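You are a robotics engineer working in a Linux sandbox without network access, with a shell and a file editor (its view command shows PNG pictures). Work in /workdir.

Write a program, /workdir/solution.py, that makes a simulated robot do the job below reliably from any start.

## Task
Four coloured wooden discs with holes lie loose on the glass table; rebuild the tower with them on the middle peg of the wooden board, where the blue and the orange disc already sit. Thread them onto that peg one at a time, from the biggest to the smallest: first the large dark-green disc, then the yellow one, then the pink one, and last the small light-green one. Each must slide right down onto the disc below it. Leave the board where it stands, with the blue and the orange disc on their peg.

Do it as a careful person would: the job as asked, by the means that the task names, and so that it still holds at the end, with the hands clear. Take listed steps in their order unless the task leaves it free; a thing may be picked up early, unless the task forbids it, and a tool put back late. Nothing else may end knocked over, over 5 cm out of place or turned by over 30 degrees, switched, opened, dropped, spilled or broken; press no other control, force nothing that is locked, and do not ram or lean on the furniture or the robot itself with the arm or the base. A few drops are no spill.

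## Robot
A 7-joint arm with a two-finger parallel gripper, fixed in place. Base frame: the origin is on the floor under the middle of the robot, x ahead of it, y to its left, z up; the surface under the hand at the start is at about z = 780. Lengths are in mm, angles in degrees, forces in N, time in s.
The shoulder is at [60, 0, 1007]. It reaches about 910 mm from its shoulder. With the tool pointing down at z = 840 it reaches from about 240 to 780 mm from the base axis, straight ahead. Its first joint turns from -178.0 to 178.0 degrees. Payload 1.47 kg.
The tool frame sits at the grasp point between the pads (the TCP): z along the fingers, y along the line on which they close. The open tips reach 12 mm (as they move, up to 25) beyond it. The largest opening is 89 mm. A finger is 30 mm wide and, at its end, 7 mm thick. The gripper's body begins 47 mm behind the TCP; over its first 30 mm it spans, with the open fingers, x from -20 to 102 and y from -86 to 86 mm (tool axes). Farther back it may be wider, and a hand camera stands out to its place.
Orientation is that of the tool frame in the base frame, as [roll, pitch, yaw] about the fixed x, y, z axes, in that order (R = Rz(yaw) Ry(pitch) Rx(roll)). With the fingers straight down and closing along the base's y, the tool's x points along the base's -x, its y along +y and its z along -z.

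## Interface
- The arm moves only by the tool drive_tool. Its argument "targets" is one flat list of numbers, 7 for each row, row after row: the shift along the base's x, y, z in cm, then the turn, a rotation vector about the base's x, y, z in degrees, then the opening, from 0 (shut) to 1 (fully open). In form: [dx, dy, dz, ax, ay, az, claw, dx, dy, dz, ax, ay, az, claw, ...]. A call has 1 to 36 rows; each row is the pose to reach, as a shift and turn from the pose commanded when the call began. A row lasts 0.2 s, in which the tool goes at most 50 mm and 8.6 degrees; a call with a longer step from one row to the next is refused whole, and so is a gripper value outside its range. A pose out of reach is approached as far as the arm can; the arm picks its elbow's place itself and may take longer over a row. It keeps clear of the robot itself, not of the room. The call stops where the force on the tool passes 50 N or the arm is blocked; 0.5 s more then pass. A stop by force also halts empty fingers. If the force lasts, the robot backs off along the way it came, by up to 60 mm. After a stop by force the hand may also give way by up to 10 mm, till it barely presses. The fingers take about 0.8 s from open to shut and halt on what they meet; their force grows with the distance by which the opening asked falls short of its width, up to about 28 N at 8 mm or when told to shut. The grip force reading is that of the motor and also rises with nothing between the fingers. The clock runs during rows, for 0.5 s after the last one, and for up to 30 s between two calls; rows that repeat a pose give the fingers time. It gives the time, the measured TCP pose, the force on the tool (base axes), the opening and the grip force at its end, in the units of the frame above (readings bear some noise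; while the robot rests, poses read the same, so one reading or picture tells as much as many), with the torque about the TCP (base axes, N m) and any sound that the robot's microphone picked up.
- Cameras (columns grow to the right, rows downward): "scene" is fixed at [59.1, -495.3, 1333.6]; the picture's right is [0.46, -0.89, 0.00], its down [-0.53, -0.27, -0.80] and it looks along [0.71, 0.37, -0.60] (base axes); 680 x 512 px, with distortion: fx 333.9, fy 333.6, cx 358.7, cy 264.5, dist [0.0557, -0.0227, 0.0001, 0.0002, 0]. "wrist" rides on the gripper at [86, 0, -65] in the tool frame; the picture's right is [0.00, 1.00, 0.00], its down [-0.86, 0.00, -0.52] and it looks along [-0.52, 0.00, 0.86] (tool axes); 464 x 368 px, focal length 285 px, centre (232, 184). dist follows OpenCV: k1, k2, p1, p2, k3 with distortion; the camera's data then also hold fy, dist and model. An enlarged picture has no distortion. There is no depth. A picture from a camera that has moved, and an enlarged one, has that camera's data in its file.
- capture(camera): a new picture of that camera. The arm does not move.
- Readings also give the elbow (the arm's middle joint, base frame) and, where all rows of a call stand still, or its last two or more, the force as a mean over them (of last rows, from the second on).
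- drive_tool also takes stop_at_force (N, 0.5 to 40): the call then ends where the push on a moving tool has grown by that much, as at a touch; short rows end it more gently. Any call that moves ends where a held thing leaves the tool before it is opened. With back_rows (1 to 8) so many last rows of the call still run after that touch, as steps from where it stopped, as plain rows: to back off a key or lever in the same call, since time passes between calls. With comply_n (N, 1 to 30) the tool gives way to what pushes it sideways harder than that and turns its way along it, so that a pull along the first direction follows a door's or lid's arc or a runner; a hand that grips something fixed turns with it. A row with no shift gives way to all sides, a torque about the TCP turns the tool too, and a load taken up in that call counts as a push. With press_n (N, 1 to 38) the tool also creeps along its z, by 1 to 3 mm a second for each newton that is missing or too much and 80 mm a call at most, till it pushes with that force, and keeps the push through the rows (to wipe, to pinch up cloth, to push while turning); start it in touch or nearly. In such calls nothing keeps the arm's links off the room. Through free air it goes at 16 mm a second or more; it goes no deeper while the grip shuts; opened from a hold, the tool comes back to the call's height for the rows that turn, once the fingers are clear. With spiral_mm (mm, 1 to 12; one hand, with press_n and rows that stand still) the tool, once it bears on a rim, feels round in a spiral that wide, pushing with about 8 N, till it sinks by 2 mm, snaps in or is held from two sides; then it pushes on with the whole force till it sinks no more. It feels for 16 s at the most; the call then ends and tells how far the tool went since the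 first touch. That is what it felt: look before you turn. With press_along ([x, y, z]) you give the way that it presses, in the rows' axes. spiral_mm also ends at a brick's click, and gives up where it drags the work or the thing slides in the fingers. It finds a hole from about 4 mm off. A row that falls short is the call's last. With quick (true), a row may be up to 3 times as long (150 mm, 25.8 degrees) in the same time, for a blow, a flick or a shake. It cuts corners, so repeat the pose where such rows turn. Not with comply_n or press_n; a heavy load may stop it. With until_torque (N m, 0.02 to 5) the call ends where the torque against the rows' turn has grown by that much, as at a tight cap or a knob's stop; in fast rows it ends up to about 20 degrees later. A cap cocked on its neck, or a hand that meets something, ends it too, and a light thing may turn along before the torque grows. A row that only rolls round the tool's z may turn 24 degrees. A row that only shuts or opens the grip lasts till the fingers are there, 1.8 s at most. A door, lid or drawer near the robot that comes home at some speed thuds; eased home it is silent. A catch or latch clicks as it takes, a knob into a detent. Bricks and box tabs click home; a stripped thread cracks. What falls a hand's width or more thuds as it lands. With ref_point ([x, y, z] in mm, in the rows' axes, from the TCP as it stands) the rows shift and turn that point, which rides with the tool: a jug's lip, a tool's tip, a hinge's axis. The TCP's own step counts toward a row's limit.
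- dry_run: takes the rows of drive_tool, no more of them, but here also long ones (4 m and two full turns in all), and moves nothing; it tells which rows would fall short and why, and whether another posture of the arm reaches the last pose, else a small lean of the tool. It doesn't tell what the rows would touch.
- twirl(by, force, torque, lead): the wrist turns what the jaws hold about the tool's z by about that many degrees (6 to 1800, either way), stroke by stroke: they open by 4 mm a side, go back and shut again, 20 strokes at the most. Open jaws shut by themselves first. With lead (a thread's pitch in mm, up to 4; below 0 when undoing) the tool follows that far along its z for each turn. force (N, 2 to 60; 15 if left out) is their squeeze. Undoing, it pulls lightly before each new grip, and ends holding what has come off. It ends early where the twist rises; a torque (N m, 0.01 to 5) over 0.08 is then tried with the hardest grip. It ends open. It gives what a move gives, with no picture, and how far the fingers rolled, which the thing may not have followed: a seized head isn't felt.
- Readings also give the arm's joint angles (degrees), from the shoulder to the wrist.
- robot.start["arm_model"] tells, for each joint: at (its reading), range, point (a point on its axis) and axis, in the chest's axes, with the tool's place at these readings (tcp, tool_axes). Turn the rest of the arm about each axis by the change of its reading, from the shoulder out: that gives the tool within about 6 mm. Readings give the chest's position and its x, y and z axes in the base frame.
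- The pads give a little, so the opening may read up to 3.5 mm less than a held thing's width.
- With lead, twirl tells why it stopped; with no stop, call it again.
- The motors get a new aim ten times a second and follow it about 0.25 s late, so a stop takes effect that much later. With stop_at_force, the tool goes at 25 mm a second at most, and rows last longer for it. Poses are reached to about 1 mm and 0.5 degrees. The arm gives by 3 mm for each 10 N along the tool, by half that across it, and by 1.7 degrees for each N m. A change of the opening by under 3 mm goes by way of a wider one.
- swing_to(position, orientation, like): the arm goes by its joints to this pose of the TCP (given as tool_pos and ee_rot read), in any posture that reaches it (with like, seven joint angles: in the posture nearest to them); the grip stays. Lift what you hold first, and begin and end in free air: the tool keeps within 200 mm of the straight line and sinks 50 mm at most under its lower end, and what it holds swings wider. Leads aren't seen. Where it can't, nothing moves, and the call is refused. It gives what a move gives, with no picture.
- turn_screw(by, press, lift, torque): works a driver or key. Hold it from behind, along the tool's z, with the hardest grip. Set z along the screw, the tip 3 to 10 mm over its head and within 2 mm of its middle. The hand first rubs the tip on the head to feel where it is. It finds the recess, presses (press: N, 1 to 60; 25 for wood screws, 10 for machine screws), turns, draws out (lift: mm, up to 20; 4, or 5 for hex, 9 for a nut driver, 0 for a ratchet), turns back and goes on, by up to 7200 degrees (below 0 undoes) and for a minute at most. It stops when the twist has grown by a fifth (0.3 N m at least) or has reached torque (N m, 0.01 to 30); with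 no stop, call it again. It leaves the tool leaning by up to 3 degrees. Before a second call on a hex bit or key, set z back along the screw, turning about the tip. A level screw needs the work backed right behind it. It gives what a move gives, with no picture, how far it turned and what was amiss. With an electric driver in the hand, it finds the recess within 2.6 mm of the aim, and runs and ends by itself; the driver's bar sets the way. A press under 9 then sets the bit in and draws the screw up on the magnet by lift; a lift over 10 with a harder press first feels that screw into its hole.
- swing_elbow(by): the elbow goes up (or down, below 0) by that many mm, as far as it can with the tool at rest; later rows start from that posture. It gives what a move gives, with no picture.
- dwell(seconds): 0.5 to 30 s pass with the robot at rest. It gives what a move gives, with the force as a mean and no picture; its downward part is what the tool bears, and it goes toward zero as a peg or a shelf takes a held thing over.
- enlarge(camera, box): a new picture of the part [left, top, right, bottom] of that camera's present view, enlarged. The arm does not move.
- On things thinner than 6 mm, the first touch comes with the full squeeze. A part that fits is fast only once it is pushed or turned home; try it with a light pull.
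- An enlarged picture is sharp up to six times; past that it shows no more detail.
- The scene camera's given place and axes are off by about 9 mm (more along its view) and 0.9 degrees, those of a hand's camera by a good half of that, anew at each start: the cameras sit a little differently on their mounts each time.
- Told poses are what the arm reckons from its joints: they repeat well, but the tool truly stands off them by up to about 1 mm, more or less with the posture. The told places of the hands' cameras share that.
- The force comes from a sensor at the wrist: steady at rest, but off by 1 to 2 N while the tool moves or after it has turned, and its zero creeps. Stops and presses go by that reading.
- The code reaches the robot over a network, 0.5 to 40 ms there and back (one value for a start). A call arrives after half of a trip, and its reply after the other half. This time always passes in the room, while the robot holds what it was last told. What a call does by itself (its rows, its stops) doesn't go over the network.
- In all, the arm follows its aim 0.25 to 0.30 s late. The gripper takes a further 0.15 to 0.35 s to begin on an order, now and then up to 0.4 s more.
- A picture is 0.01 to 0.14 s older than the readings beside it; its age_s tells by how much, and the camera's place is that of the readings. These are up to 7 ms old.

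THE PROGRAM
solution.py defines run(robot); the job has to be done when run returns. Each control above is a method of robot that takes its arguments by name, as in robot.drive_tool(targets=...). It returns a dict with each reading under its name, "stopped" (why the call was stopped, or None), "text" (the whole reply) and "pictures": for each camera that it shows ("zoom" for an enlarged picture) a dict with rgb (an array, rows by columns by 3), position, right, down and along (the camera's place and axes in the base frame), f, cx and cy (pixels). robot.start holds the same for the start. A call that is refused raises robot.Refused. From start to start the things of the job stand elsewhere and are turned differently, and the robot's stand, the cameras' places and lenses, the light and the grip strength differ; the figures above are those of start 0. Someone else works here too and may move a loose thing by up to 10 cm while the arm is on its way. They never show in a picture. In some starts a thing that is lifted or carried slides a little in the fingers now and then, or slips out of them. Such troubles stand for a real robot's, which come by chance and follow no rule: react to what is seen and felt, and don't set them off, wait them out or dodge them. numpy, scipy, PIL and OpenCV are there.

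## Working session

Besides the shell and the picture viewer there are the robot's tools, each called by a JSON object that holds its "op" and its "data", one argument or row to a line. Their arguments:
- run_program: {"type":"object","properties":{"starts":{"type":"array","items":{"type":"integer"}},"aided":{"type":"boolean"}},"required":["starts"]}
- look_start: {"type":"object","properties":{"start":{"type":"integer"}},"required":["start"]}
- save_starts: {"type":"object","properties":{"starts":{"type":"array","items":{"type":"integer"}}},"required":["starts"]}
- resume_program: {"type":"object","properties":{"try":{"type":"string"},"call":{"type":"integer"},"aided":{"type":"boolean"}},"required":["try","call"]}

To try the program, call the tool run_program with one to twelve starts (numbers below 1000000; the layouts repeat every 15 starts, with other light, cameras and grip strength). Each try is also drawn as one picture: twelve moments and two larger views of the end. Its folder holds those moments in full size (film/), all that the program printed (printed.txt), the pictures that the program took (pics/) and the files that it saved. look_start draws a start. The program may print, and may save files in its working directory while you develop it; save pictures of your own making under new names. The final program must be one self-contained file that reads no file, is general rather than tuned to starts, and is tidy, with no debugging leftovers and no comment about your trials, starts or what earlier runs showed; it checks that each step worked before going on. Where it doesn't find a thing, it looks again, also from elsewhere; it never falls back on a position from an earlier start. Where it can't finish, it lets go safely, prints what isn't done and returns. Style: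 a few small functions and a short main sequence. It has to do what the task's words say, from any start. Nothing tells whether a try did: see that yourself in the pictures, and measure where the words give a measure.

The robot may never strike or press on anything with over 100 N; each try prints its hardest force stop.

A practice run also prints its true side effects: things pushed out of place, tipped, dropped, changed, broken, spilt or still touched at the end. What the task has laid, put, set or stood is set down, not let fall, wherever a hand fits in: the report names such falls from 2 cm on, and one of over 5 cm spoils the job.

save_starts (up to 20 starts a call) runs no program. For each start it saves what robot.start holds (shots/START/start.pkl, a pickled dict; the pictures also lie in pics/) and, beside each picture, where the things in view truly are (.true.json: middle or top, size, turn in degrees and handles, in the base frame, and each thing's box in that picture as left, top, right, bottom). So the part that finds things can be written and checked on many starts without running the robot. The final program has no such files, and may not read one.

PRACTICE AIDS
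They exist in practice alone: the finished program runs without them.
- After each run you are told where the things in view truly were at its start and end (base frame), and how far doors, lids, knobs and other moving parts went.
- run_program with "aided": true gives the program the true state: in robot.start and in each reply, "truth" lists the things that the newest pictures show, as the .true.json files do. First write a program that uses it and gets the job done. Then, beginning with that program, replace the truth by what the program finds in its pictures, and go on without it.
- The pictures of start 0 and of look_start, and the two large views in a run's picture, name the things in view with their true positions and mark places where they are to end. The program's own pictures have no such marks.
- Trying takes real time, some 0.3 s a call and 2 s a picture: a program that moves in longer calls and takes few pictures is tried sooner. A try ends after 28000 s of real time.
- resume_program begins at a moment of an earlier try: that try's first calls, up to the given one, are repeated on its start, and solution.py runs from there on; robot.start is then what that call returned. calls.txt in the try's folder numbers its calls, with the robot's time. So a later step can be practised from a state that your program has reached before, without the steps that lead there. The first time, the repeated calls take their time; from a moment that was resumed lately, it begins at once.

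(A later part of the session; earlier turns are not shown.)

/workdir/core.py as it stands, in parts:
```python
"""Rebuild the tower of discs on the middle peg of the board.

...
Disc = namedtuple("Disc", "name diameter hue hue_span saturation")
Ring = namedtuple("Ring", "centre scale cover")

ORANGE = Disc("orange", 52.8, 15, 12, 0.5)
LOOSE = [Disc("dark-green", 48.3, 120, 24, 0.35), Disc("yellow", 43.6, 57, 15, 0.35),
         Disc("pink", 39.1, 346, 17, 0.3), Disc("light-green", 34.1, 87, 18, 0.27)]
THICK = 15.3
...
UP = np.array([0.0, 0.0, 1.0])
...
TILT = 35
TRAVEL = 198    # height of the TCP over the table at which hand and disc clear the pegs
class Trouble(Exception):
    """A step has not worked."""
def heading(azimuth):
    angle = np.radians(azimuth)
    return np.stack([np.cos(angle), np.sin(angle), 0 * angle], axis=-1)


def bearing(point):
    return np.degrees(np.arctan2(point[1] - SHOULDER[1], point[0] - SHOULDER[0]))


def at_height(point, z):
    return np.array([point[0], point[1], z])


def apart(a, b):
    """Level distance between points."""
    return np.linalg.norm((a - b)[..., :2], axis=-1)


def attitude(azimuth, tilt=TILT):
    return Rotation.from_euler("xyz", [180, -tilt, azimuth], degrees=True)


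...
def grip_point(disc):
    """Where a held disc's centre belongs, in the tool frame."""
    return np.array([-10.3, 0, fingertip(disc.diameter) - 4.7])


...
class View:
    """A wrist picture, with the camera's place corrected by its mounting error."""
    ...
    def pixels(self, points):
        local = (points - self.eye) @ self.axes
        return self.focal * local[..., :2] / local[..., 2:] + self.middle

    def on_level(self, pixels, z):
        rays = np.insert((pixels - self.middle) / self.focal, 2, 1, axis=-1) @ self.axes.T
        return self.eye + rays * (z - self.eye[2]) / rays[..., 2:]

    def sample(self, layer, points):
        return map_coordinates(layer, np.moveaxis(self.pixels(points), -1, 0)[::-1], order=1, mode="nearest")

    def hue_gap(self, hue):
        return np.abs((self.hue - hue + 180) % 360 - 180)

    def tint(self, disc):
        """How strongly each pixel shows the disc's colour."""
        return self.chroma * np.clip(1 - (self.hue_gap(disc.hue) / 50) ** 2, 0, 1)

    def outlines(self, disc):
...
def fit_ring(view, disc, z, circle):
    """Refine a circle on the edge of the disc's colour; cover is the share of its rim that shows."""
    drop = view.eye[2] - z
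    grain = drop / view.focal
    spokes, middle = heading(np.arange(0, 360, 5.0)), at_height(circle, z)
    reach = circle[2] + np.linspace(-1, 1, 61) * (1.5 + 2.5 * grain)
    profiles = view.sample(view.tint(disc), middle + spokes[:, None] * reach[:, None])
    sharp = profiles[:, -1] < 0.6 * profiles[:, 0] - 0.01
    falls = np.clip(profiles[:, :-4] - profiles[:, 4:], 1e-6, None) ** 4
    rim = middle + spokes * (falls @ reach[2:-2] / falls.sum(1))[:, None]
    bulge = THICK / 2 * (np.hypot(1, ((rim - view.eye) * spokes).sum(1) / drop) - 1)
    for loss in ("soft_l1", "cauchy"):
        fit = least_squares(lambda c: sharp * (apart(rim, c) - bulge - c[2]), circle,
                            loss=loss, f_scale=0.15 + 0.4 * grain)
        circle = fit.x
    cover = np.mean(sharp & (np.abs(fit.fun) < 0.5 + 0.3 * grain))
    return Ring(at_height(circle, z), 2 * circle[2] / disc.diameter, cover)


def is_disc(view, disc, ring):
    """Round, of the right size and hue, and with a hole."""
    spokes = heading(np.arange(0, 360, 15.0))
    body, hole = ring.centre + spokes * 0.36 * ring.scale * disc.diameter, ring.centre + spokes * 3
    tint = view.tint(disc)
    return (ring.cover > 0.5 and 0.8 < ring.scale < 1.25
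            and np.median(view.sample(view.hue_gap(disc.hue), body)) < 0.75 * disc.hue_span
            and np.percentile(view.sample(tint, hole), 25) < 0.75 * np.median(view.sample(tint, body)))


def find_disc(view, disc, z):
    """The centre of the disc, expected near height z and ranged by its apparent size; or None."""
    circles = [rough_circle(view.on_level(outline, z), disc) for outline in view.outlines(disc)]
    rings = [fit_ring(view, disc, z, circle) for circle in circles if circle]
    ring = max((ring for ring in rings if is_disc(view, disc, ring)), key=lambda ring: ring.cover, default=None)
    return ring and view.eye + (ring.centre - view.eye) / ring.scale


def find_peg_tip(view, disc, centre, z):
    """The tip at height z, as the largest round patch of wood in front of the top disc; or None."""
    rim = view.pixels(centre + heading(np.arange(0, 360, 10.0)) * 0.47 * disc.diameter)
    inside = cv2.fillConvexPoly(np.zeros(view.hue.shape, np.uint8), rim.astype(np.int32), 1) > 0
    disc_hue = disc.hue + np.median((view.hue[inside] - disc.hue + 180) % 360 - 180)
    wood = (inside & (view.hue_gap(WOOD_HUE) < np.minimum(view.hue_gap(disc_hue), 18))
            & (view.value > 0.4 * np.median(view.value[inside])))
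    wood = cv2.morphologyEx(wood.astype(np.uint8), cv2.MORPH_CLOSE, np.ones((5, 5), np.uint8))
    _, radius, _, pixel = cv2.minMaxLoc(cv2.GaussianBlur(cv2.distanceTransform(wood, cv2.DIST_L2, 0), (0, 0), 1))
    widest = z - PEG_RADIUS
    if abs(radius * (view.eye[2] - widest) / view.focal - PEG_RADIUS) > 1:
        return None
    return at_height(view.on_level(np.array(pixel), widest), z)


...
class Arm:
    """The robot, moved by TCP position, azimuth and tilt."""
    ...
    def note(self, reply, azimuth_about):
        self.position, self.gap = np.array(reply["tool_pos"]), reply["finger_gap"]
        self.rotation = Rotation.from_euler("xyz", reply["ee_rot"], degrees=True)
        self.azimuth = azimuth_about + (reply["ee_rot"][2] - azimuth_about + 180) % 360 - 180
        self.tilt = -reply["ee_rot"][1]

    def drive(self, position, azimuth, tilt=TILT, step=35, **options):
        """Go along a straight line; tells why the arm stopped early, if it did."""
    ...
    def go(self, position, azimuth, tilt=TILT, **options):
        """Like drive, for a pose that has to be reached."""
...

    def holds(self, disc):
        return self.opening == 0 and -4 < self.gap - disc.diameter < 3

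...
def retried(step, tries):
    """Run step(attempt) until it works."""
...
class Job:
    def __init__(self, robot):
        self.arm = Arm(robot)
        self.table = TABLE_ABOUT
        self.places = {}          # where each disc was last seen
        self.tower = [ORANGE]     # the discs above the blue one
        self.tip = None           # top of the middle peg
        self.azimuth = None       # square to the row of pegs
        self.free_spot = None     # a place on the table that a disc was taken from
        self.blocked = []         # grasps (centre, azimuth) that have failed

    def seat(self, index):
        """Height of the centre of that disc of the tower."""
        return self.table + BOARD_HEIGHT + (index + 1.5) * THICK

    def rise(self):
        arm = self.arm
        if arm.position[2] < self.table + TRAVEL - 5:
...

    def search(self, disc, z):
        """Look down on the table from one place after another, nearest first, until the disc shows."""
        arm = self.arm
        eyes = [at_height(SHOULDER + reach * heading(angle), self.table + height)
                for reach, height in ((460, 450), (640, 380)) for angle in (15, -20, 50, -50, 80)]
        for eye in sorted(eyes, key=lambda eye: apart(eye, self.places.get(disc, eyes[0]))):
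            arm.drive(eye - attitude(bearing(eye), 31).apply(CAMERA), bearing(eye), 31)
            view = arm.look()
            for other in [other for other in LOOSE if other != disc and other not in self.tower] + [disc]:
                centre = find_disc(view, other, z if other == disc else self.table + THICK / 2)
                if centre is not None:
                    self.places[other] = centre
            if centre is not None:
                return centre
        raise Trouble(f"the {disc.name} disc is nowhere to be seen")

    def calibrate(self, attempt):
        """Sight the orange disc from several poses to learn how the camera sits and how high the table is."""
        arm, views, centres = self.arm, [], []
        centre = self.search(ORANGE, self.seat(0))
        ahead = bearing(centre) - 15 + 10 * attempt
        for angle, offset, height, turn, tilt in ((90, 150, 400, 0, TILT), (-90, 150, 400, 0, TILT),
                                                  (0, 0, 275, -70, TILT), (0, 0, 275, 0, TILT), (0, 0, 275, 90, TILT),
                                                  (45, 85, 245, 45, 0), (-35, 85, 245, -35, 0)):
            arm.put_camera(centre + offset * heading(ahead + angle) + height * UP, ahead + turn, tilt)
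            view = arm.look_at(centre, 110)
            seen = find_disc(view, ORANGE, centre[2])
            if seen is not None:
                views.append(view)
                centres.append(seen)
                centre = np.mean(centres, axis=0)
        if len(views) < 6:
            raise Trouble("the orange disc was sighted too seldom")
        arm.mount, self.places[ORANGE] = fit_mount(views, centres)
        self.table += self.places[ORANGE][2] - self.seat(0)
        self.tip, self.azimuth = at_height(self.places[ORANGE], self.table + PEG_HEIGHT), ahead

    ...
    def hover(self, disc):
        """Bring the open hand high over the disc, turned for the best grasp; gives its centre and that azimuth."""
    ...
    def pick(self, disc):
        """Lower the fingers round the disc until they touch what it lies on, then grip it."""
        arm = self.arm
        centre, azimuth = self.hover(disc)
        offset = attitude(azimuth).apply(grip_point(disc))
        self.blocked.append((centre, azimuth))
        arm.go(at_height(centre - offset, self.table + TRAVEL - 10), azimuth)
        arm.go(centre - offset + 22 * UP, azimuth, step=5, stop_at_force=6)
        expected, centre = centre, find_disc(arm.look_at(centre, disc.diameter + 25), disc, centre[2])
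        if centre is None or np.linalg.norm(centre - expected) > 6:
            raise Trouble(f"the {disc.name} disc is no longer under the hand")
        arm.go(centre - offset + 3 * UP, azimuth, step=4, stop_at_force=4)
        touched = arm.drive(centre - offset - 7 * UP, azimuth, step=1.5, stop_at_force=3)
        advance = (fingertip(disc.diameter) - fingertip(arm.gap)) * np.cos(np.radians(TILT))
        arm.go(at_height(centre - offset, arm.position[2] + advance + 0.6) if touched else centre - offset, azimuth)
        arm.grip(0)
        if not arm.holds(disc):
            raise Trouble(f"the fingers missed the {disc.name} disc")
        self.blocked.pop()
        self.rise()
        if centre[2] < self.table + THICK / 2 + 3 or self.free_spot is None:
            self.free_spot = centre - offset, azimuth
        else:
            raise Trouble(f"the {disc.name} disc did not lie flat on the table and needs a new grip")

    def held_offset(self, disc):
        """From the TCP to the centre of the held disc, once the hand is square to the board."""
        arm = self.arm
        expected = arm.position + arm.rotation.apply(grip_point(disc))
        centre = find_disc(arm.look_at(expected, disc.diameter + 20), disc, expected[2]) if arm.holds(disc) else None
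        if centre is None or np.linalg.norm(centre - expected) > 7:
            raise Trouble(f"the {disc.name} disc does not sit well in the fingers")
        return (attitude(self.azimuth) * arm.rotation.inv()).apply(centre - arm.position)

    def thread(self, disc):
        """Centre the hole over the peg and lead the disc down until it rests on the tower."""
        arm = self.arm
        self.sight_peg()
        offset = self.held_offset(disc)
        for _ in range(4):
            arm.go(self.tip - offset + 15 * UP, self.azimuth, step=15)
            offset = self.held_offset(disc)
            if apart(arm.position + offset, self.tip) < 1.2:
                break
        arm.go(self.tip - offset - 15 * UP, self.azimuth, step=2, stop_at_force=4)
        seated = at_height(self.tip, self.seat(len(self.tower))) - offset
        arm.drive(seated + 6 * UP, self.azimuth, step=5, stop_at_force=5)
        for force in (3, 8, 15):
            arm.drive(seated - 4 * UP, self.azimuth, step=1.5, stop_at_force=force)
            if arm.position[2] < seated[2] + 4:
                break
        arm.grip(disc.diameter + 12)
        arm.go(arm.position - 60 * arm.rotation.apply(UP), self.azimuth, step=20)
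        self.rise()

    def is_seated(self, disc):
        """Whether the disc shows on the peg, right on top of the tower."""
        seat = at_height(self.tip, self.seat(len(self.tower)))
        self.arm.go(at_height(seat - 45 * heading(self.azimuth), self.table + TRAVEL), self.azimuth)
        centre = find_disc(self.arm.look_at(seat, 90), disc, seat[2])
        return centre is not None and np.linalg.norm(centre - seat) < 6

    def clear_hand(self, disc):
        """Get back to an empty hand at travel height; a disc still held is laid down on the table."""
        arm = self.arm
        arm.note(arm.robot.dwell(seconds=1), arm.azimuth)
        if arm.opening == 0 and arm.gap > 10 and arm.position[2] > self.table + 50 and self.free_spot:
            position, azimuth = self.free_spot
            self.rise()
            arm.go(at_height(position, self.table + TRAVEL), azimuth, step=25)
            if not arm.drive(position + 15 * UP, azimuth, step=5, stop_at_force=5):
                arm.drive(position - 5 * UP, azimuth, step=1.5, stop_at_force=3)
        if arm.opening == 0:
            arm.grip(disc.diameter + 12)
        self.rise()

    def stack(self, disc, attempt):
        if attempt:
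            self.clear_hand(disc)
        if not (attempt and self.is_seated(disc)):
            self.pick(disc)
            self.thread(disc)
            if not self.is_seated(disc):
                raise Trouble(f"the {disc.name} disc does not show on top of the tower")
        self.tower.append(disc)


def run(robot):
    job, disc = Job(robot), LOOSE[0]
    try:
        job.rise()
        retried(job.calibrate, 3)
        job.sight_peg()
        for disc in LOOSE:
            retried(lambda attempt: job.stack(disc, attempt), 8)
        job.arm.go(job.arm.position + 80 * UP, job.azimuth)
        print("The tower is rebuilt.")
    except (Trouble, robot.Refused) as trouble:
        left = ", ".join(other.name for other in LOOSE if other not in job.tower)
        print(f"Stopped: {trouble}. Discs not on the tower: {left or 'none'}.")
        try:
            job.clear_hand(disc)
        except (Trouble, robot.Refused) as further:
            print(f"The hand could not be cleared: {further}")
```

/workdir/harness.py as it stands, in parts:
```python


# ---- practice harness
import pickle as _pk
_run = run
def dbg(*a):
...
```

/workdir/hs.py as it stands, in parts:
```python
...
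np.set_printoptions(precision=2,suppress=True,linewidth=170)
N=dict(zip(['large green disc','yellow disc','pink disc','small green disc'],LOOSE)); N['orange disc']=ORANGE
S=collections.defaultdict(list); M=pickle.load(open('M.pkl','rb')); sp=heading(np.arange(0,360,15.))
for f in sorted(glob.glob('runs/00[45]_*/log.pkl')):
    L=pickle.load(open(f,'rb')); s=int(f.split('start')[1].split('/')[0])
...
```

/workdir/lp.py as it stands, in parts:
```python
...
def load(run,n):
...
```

```bash
cd /workdir; python - <<'EOF'
s=open('core.py').read()
def rep(a,b):
    global s
    assert s.count(a)==1,(a,s.count(a)); s=s.replace(a,b)
rep('48.3, 120, 24, 0.35','48.3, 113, 30, 0.33'); rep('39.1, 346, 17, 0.3','39.1, 349, 18, 0.3'); rep('34.1, 87, 18, 0.27','34.1, 87, 25, 0.27')
rep('52.8, 15, 12, 0.5','52.8, 16, 13, 0.5')
rep('''    def tint(self, disc):
        """How strongly each pixel shows the disc's colour."""
        return self.chroma * np.clip(1 - (self.hue_gap(disc.hue) / 50) ** 2, 0, 1)
''','''    def tint(self, hue):
        """How strongly each pixel shows that hue."""
        return self.chroma * np.clip(1 - (self.hue_gap(hue) / 28) ** 4, 0, 1)

    def hue_of(self, disc, centre, radius):
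        """The hue that the disc has in this light."""
        body = centre + 0.72 * radius * SPOKES
        return disc.hue + np.median(self.sample((self.hue - disc.hue + 180) % 360 - 180, body))
''')
rep('''def bearing(point)''','''SPOKES = heading(np.arange(0, 360, 5.0))


def bearing(point)''')
rep('"centre scale cover"','"centre scale cover hue"')
rep('''    spokes, middle = heading(np.arange(0, 360, 5.0)), at_height(circle, z)
''','''    middle = at_height(circle, z)
    hue = view.hue_of(disc, middle, circle[2])
''')
rep("view.tint(disc), middle + spokes[:, None]","view.tint(hue), middle + SPOKES[:, None]")
rep("rim = middle + spokes *","rim = middle + SPOKES *"); rep("(rim - view.eye) * spokes)","(rim - view.eye) * SPOKES)")
rep("disc.diameter, cover)","disc.diameter, cover, hue)")
rep('''    spokes = heading(np.arange(0, 360, 15.0))
    body, hole = ring.centre + spokes * 0.36 * ring.scale * disc.diameter, ring.centre + spokes * 3
    tint = view.tint(disc)
    return (ring.cover > 0.5 and 0.8 < ring.scale < 1.25
            and np.median(view.sample(view.hue_gap(disc.hue), body)) < 0.75 * disc.hue_span
''','''    body, hole = ring.centre + SPOKES * 0.36 * ring.scale * disc.diameter, ring.centre + SPOKES * 3
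    tint = view.tint(ring.hue)
    return (ring.cover > 0.45 and 0.8 < ring.scale < 1.2 and abs(ring.hue - disc.hue) < 0.8 * disc.hue_span
''')
rep("centre + heading(np.arange(0, 360, 10.0)) * 0.47","centre + SPOKES * 0.47")
rep("disc.hue + np.median((view.hue[inside] - disc.hue + 180) % 360 - 180)","view.hue_of(disc, centre, disc.diameter / 2)")
open('core.py','w').write(s)
EOF
cat > aug.py <<'EOF'
from core import *
import core,pickle,glob,collections,sys
from multiprocessing import Pool
cv2.setNumThreads(1)
np.set_printoptions(precision=2,suppress=True,linewidth=170)
N=dict(zip(['large green disc','yellow disc','pink disc','small green disc'],LOOSE)); N['orange disc']=ORANGE
M=pickle.load(open('M.pkl','rb')); K=float(sys.argv[1])
def one(f):
    L=pickle.load(open(f,'rb')); s=int(f.split('start')[1].split('/')[0]); rng=np.random.default_rng(s); out=[]
    for i,(tag,pic,now,T) in enumerate(L):
        k=tag.split()[0]; n=tag[len(k)+1:] or 'orange disc'
        if k not in('survey','cal','hover','hoverz','low','near','over','pegh'): continue
        g=np.exp(K*rng.uniform(-.06,.06,3)+K*rng.uniform(-.35,.2)); im=pic['rgb']*g
        if K: im=cv2.GaussianBlur(im,(0,0),rng.uniform(.1,1.0))+rng.normal(0,rng.uniform(0,4),im.shape)
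        v=View(dict(pic,rgb=im.clip(0,255).astype(np.uint8)),M[s])
        if k=='pegh': n=list(N)[list(N).index(n)-1]
        for n in (list(N) if k=='survey' else [n]):
            c=np.array(T[n]['centre']); e=find_disc(v,N[n],c[2]); u=v.pixels(c)
            if e is None:
                if k!='survey' or (20<u[0]<444 and 20<u[1]<225): out.append(('bad',(s,i,k,n[:11],'miss',g.round(2))))
                continue
            if k=='survey' and apart(e,c)>45: out.append(('bad',(s,i,k,n[:11],'false',(e-T['middle peg']['top']).round(),g.round(2)))); continue
            out.append(((k,n),[apart(e,c),e[2]-c[2]]))
            if k=='pegh':
                t=find_peg_tip(v,N[n],e,925)
                out.append(('bad',(s,i,'tip',n,g.round(2))) if t is None else (('tip',n),[apart(t,np.array(T['middle peg']['top'])),0]))
    return out
S=collections.defaultdict(list)
for o in Pool(2).map(one,sorted(glob.glob('runs/00[45]_*/log.pkl'))):
    for k,v in o: S[k].append(v)
B=S.pop('bad',[]); print(len(B),'bad')
for b in B[:25]: print(*b)
for kk in sorted({k[0] for k in S}):
    print(kk,*[f"| {k[1][:7]} xy<{np.array(S[k])[:,0].max():.1f} z {np.array(S[k])[:,1].min():.1f}..{np.array(S[k])[:,1].max():.1f}" for k in sorted(S) if k[0]==kk])
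EOF
export OMP_NUM_THREADS=1; time python aug.py 0; python aug.py 1
```

```text
0 bad
cal | orange  xy<1.9 z -2.3..1.8
hover | large g xy<2.2 z -4.2..4.0 | pink di xy<2.5 z -0.2..10.6 | small g xy<1.8 z -2.9..4.8 | yellow  xy<2.9 z -3.5..1.4
hoverz | large g xy<2.0 z -1.1..1.0 | pink di xy<2.0 z -1.2..1.0 | small g xy<1.6 z -0.8..0.9 | yellow  xy<2.1 z -1.7..0.4
low | large g xy<1.8 z -0.9..0.7 | pink di xy<2.0 z -1.5..0.2 | small g xy<1.7 z -1.4..0.4 | yellow  xy<1.9 z -1.2..0.3
near | large g xy<2.2 z -2.8..0.5 | pink di xy<1.8 z -1.5..0.9 | small g xy<1.8 z -1.7..0.2 | yellow  xy<2.0 z -1.5..0.5
over | large g xy<2.2 z -3.5..0.0 | pink di xy<1.8 z -2.3..-0.3 | small g xy<2.2 z -2.0..-0.3 | yellow  xy<2.1 z -1.4..0.8
pegh | large g xy<1.9 z -7.0..-2.8 | orange  xy<2.1 z -2.3..0.6 | pink di xy<2.2 z -4.1..4.0 | yellow  xy<1.7 z 0.3..4.1
survey | large g xy<6.2 z -9.3..11.9 | orange  xy<15.4 z -20.4..2.6 | pink di xy<38.8 z 0.8..54.0 | small g xy<15.8 z -25.0..14.0 | yellow  xy<11.1 z -16.2..19.7
tip | large g xy<2.1 z 0.0..0.0 | orange  xy<2.1 z 0.0..0.0 | pink di xy<2.1 z 0.0..0.0 | yellow  xy<1.9 z 0.0..0.0
3 bad
25 20 tip orange disc [0.84 0.76 0.79]
25 41 near pink disc miss [0.92 0.86 0.85]
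29 20 tip orange disc [1.11 1.11 1.14]
cal | orange  xy<2.0 z -2.1..2.4
hover | large g xy<2.0 z -2.2..4.2 | pink di xy<2.4 z 0.6..8.5 | small g xy<1.8 z -2.7..4.2 | yellow  xy<3.0 z -3.4..9.7
hoverz | large g xy<2.1 z -1.0..1.2 | pink di xy<2.1 z -1.2..1.3 | small g xy<1.6 z -1.4..0.6 | yellow  xy<2.1 z -1.8..0.5
low | large g xy<1.8 z -0.9..0.8 | pink di xy<1.9 z -1.6..0.5 | small g xy<1.7 z -1.4..0.3 | yellow  xy<1.9 z -1.1..0.4
near | large g xy<2.1 z -3.2..0.6 | pink di xy<1.8 z -1.5..0.9 | small g xy<1.8 z -1.9..0.4 | yellow  xy<2.1 z -1.4..0.3
over | large g xy<2.2 z -3.5..0.1 | pink di xy<1.9 z -2.3..-0.2 | small g xy<2.3 z -1.8..-0.3 | yellow  xy<2.1 z -1.4..0.8
pegh | large g xy<1.9 z -7.0..-3.1 | orange  xy<2.1 z -2.3..1.1 | pink di xy<2.2 z -4.6..2.7 | yellow  xy<1.7 z 0.2..4.9
survey | large g xy<10.2 z -10.1..20.5 | orange  xy<15.9 z -21.1..19.0 | pink di xy<33.1 z -0.4..46.3 | small g xy<12.1 z -24.7..16.3 | yellow  xy<13.7 z -13.4..24.3
tip | large g xy<2.1 z 0.0..0.0 | orange  xy<1.8 z 0.0..0.0 | pink di xy<2.3 z 0.0..0.0 | yellow  xy<1.9 z 0.0..0.0
real	0m8.851s
user	0m14.796s
sys	0m0.788s
```

```bash
cd /workdir; cat > ed.py <<'EOF'
s=open('/workdir/core.py').read()
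def rep(a,b):
    global s
    assert s.count(a)==1,(a,s.count(a)); s=s.replace(a,b); open('/workdir/core.py','w').write(s)
def between(a,b,new):
    i=s.index(a); j=s.index(b,i); rep(s[i:j],new)
EOF
python - <<'EOF'
from ed import *
rep('39.1, 349, 18','39.1, 351, 18')
between("    disc_hue = view.hue_of","    wood = cv2.morph",'''    colour = view.saturation * np.exp(1j * np.radians(view.hue - view.hue_of(disc, centre, disc.diameter / 2)))
    unlike_disc = abs(colour - np.median(view.saturation[inside])) > 0.2
    wood = inside & unlike_disc & (view.value > 0.4 * np.median(view.value[inside]))
''')
between("            for other in [other for","        raise Trouble(f\"the {disc.name} disc is nowhere",'''            levels = {other: self.table + THICK / 2 for other in LOOSE if other not in self.tower} | {disc: z}
            found = {other: find_disc(view, other, level) for other, level in levels.items()}
            self.places |= {other: view.on_level(view.pixels(centre), levels[other])
                            for other, centre in found.items() if centre is not None}
            if found[disc] is not None:
                return self.places[disc]
''')
between("        self.free_spot = None","\n    def seat",'''        self.free_spot = None     # centre and azimuth of the last grasp on the bare table
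        self.blocked = []         # centre and azimuth of grasps that have failed
''')
rep('''        centre, azimuth = self.hover(disc)
''','''        centre, azimuth = self.hover(disc)
        if apart(centre, self.tip) < 10:
            raise Trouble(f"the {disc.name} disc is on the peg, but not right down")
''')
between("        self.rise()\n        if centre[2] <","\n    def held_offset",'''        if centre[2] > self.table + THICK / 2 + 3 and self.free_spot and apart(centre, self.free_spot[0]) > 20:
            raise Trouble(f"the {disc.name} disc did not lie flat on the table and needs a new grip")
        self.free_spot = centre, azimuth
        self.rise()
''')
between("        arm.drive(seated + 6 * UP","        arm.grip(disc.diameter + 12)\n        arm.go",'''        for force in (3, 8, 15):
            if arm.holds(disc) and arm.position[2] > seated[2] + 10:
                arm.drive(seated + 6 * UP, self.azimuth, step=5, stop_at_force=force + 2)
            if arm.holds(disc) and seated[2] + 4 < arm.position[2] <= seated[2] + 10:
                arm.drive(seated - 4 * UP, self.azimuth, step=1.5, stop_at_force=force)
''')
rep("np.linalg.norm(centre - seat) < 6","apart(centre, seat) < 7 and abs(centre[2] - seat[2]) < 0.75 * THICK")
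between("    def clear_hand","    def stack",'''    def lay_down(self, disc):
        """Carry the held disc to the free spot and lower it until it touches the table."""
        arm, (centre, azimuth) = self.arm, self.free_spot
        position = centre - attitude(azimuth).apply(grip_point(disc))
        if apart(arm.position, position) > 10:
            self.rise()
            arm.go(at_height(position, self.table + TRAVEL), azimuth, step=25)
        if not arm.drive(position + 15 * UP, azimuth, step=5, stop_at_force=5):
            arm.drive(position - 5 * UP, azimuth, step=1.5, stop_at_force=3)
        self.places[disc] = centre

    def clear_hand(self, disc):
        """Get back to an open, empty hand at travel height."""
        arm = self.arm
        arm.wait(1)
        if arm.opening == 0:
            held = arm.position + arm.rotation.apply(grip_point(disc))
            on_peg = apart(held, self.tip) < 10 and held[2] < self.tip[2] - THICK
            if arm.gap > 5 and not on_peg:
                self.lay_down(disc)
            arm.grip(disc.diameter + 12)
        self.rise()

''')
rep('''            self.clear_hand(disc)
        if not''','''            retried(lambda _: self.clear_hand(disc), 2)
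        if not''')
rep("            job.clear_hand(disc)","            retried(lambda _: job.clear_hand(disc), 2)")
rep('''    def holds(self''','''    def wait(self, seconds):
        self.note(self.robot.dwell(seconds=seconds), self.azimuth)

    def holds(self''')
EOF
export OMP_NUM_THREADS=1; python aug.py 1 | grep -v "^[a-su-z].*|"; python aug.py 1.6 | grep -v "^[a-su-z].*|"
cat > inj_tilt.py <<'EOF'

def inject(spy):
    # practice only: grasp with a different lean, so that the disc sits tilted in the fingers
    base=attitude; offs={'dark-green':14,'yellow':-14,'pink':-22,'light-green':20}
    grip=Arm.grip; st={}
    pick=Job.pick
    def p(self,disc): st['d']=disc; st['job']=self; return pick(self,disc)
    Job.pick=p
    def g(self,opening):
        if opening==0 and st['d'].name in offs:
            d=st['d']; t=TILT+offs.pop(d.name); c=self.position+self.rotation.apply(grip_point(d)); az=self.azimuth
            self.go(c+.5*UP-attitude(az,t).apply(grip_point(d)),az,t); grip(self,0); self.go(self.position+40*UP,az,t); self.go(self.position,az)
        else: grip(self,opening)
    Arm.grip=g
    def hook(name,kw):
        if name=='drive_tool' and 'job' in st and st['job'].arm.opening<70 and apart(st['job'].arm.position,st['job'].tip)<15:
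            o=spy.r.capture(camera='wrist'); spy.n+=1; T={t['name']:t for t in o['truth']}
            n={'dark-green':'large green','light-green':'small green'}.get(st['d'].name,st['d'].name)+' disc'
            dbg('T',n,T[n]['centre'],T[n]['tilt'],'board',T['wooden peg board']['centre'],T['wooden peg board']['tilt'])
    spy.hook=hook
EOF
cat core.py harness.py inj_tilt.py > solution.py
```

```text
1 bad
21 0 survey pink disc false [ 69. 250.  70.] [0.77 0.75 0.76]
tip | large g xy<1.9 z 0.0..0.0 | orange  xy<2.3 z 0.0..0.0 | pink di xy<2.1 z 0.0..0.0 | yellow  xy<1.8 z 0.0..0.0
7 bad
3 0 survey pink disc false [ 71. 256.  59.] [0.88 0.91 1.01]
19 54 over small green miss [1.14 0.96 0.98]
20 26 low yellow disc miss [1.1  0.92 1.06]
20 42 pegh yellow disc miss [0.96 0.86 0.88]
21 0 survey pink disc false [ 69. 250.  70.] [0.65 0.63 0.64]
27 54 over small green miss [0.64 0.69 0.66]
29 6 cal orange disc miss [1.44 1.46 1.28]
tip | large g xy<1.8 z 0.0..0.0 | orange  xy<2.3 z 0.0..0.0 | pink di xy<2.1 z 0.0..0.0 | yellow  xy<1.9 z 0.0..0.0
```

{"op": "run_program", "data": {
  "starts": [112,128],
  "aided": true
}}

```text
start 112: the program ran to its end; ended at 234 s after 182 calls; force stops 0; side effects: none; picture: runs/007_start112/film.png
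truly, at the start (base frame, mm): large green disc middle [762.0, 18.0, 788.0], turned -63.0 degrees; middle peg top [521.0, 125.0, 792.0], turned -92.0 degrees; yellow disc middle [463.0, -31.0, 788.0], turned 135.0 degrees; pink disc middle [518.0, 454.0, 788.0], turned -145.0 degrees; small green disc middle [446.0, 366.0, 788.0], turned -99.0 degrees; orange disc middle [522.0, 126.0, 815.0], turned -73.0 degrees; blue disc middle [521.0, 125.0, 800.0], turned -90.0 degrees; wooden peg board middle [521.0, 125.0, 852.0], turned -92.0 degrees
truly, at the end (base frame, mm): large green disc middle [524.0, 126.0, 831.0], turned -119.0 degrees; middle peg top [523.0, 125.0, 792.0], turned -92.0 degrees; yellow disc middle [523.0, 125.0, 846.0], turned 71.0 degrees; pink disc middle [523.0, 126.0, 861.0], turned -136.0 degrees; small green disc middle [522.0, 125.0, 876.0], turned -142.0 degrees; orange disc middle [525.0, 126.0, 815.0], turned -73.0 degrees; blue disc middle [523.0, 125.0, 800.0], turned -90.0 degrees; wooden peg board middle [523.0, 125.0, 852.0], turned -92.0 degrees; terminal cover middle [653.0, 367.0, 816.0], turned to -0.0 degrees (shut 0.0, open 85.0); mains cord middle [773.0, 29.0, 783.0]; red stop button middle [681.0, 473.0, 869.0], slid to 0.0 (shut 0.0, open 4.0)
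truly, parts that move: terminal cover turns from 0 (shut) to 85 (open) degrees: -0 at the start, -0 to -0 on the way, -0 at the end; red stop button slides from 0 (shut) to 4 (open) mm: 0 at the start, 0 to 0 on the way, 0 at the end
Trying again: the pink disc does not sit well in the fingers
The tower is rebuilt.

start 128: the program ran to its end; ended at 268 s after 212 calls; force stops 0; side effects: none; picture: runs/007_start128/film.png
truly, at the start (base frame, mm): large green disc middle [653.0, -53.0, 788.0], turned 159.0 degrees; middle peg top [521.0, 125.0, 792.0], turned -92.0 degrees; yellow disc middle [451.0, -134.0, 788.0], turned -69.0 degrees; pink disc middle [495.0, 455.0, 788.0], turned -109.0 degrees; small green disc middle [413.0, 371.0, 788.0], turned -108.0 degrees; orange disc middle [522.0, 126.0, 815.0], turned -73.0 degrees; blue disc middle [521.0, 125.0, 800.0], turned -90.0 degrees; wooden peg board middle [521.0, 125.0, 852.0], turned -92.0 degrees; mains cord middle [773.0, 29.0, 783.0]; terminal cover middle [653.0, 367.0, 816.0], turned to -0.0 degrees (shut 0.0, open 85.0)
truly, at the end (base frame, mm): large green disc middle [523.0, 127.0, 831.0], turned 136.0 degrees; middle peg top [523.0, 126.0, 792.0], turned -92.0 degrees; yellow disc middle [522.0, 126.0, 846.0], turned -119.0 degrees; pink disc middle [523.0, 126.0, 861.0], turned -160.0 degrees; small green disc middle [523.0, 126.0, 876.0], turned -159.0 degrees; orange disc middle [523.0, 127.0, 815.0], turned -74.0 degrees; blue disc middle [523.0, 125.0, 800.0], turned -90.0 degrees; wooden peg board middle [523.0, 126.0, 852.0], turned -92.0 degrees; terminal cover middle [653.0, 367.0, 816.0], turned to -0.0 degrees (shut 0.0, open 85.0); mains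 cord middle [773.0, 29.0, 783.0]; red stop button middle [681.0, 473.0, 869.0], slid to 0.0 (shut 0.0, open 4.0)
truly, parts that move: terminal cover turns from 0 (shut) to 85 (open) degrees: -0 at the start, -0 to -0 on the way, -0 at the end; red stop button slides from 0 (shut) to 4 (open) mm: 0 at the start, 0 to 0 on the way, 0 at the end
Trying again: stopped in row 16: the force on the tool changed by as much as was asked; the commanded pose now lies on the row's line, as far along as the tool got
Trying again: the pink disc does not sit well in the fingers
The tower is rebuilt.
```

```bash
cd /workdir; grep -E "^T" runs/007_start112/dbg.txt | cut -c1-100 | uniq | head -40
```

```text
T large green disc [523.0, 125.0, 939.0] 14 board [521.0, 125.0, 852.0] 0
T large green disc [521.0, 126.0, 908.0] 12 board [521.0, 125.0, 852.0] 0
T large green disc [523.0, 125.0, 835.0] 11 board [522.0, 126.0, 852.0] 0
T large green disc [522.0, 126.0, 831.0] 1 board [522.0, 126.0, 852.0] 0
T large green disc [522.0, 126.0, 831.0] 0 board [522.0, 126.0, 852.0] 0
T yellow disc [523.0, 125.0, 945.0] 14 board [522.0, 126.0, 852.0] 0
T yellow disc [523.0, 125.0, 915.0] 14 board [523.0, 126.0, 852.0] 0
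T yellow disc [523.0, 125.0, 858.0] 12 board [523.0, 125.0, 852.0] 0
T yellow disc [523.0, 125.0, 849.0] 11 board [523.0, 125.0, 852.0] 0
T yellow disc [523.0, 125.0, 846.0] 0 board [523.0, 125.0, 852.0] 0
T pink disc [523.0, 125.0, 941.0] 8 board [523.0, 125.0, 852.0] 0
T pink disc [524.0, 125.0, 912.0] 8 board [523.0, 125.0, 852.0] 0
T pink disc [524.0, 125.0, 869.0] 7 board [523.0, 125.0, 852.0] 0
T pink disc [524.0, 125.0, 863.0] 7 board [523.0, 125.0, 852.0] 0
T pink disc [524.0, 126.0, 861.0] 0 board [523.0, 125.0, 852.0] 0
T small green disc [523.0, 125.0, 939.0] 20 board [523.0, 125.0, 852.0] 0
T small green disc [523.0, 126.0, 910.0] 12 board [523.0, 125.0, 852.0] 0
T small green disc [523.0, 126.0, 882.0] 12 board [523.0, 125.0, 852.0] 0
T small green disc [523.0, 126.0, 877.0] 4 board [523.0, 125.0, 852.0] 0
T small green disc [522.0, 125.0, 876.0] 0 board [523.0, 125.0, 852.0] 0
```

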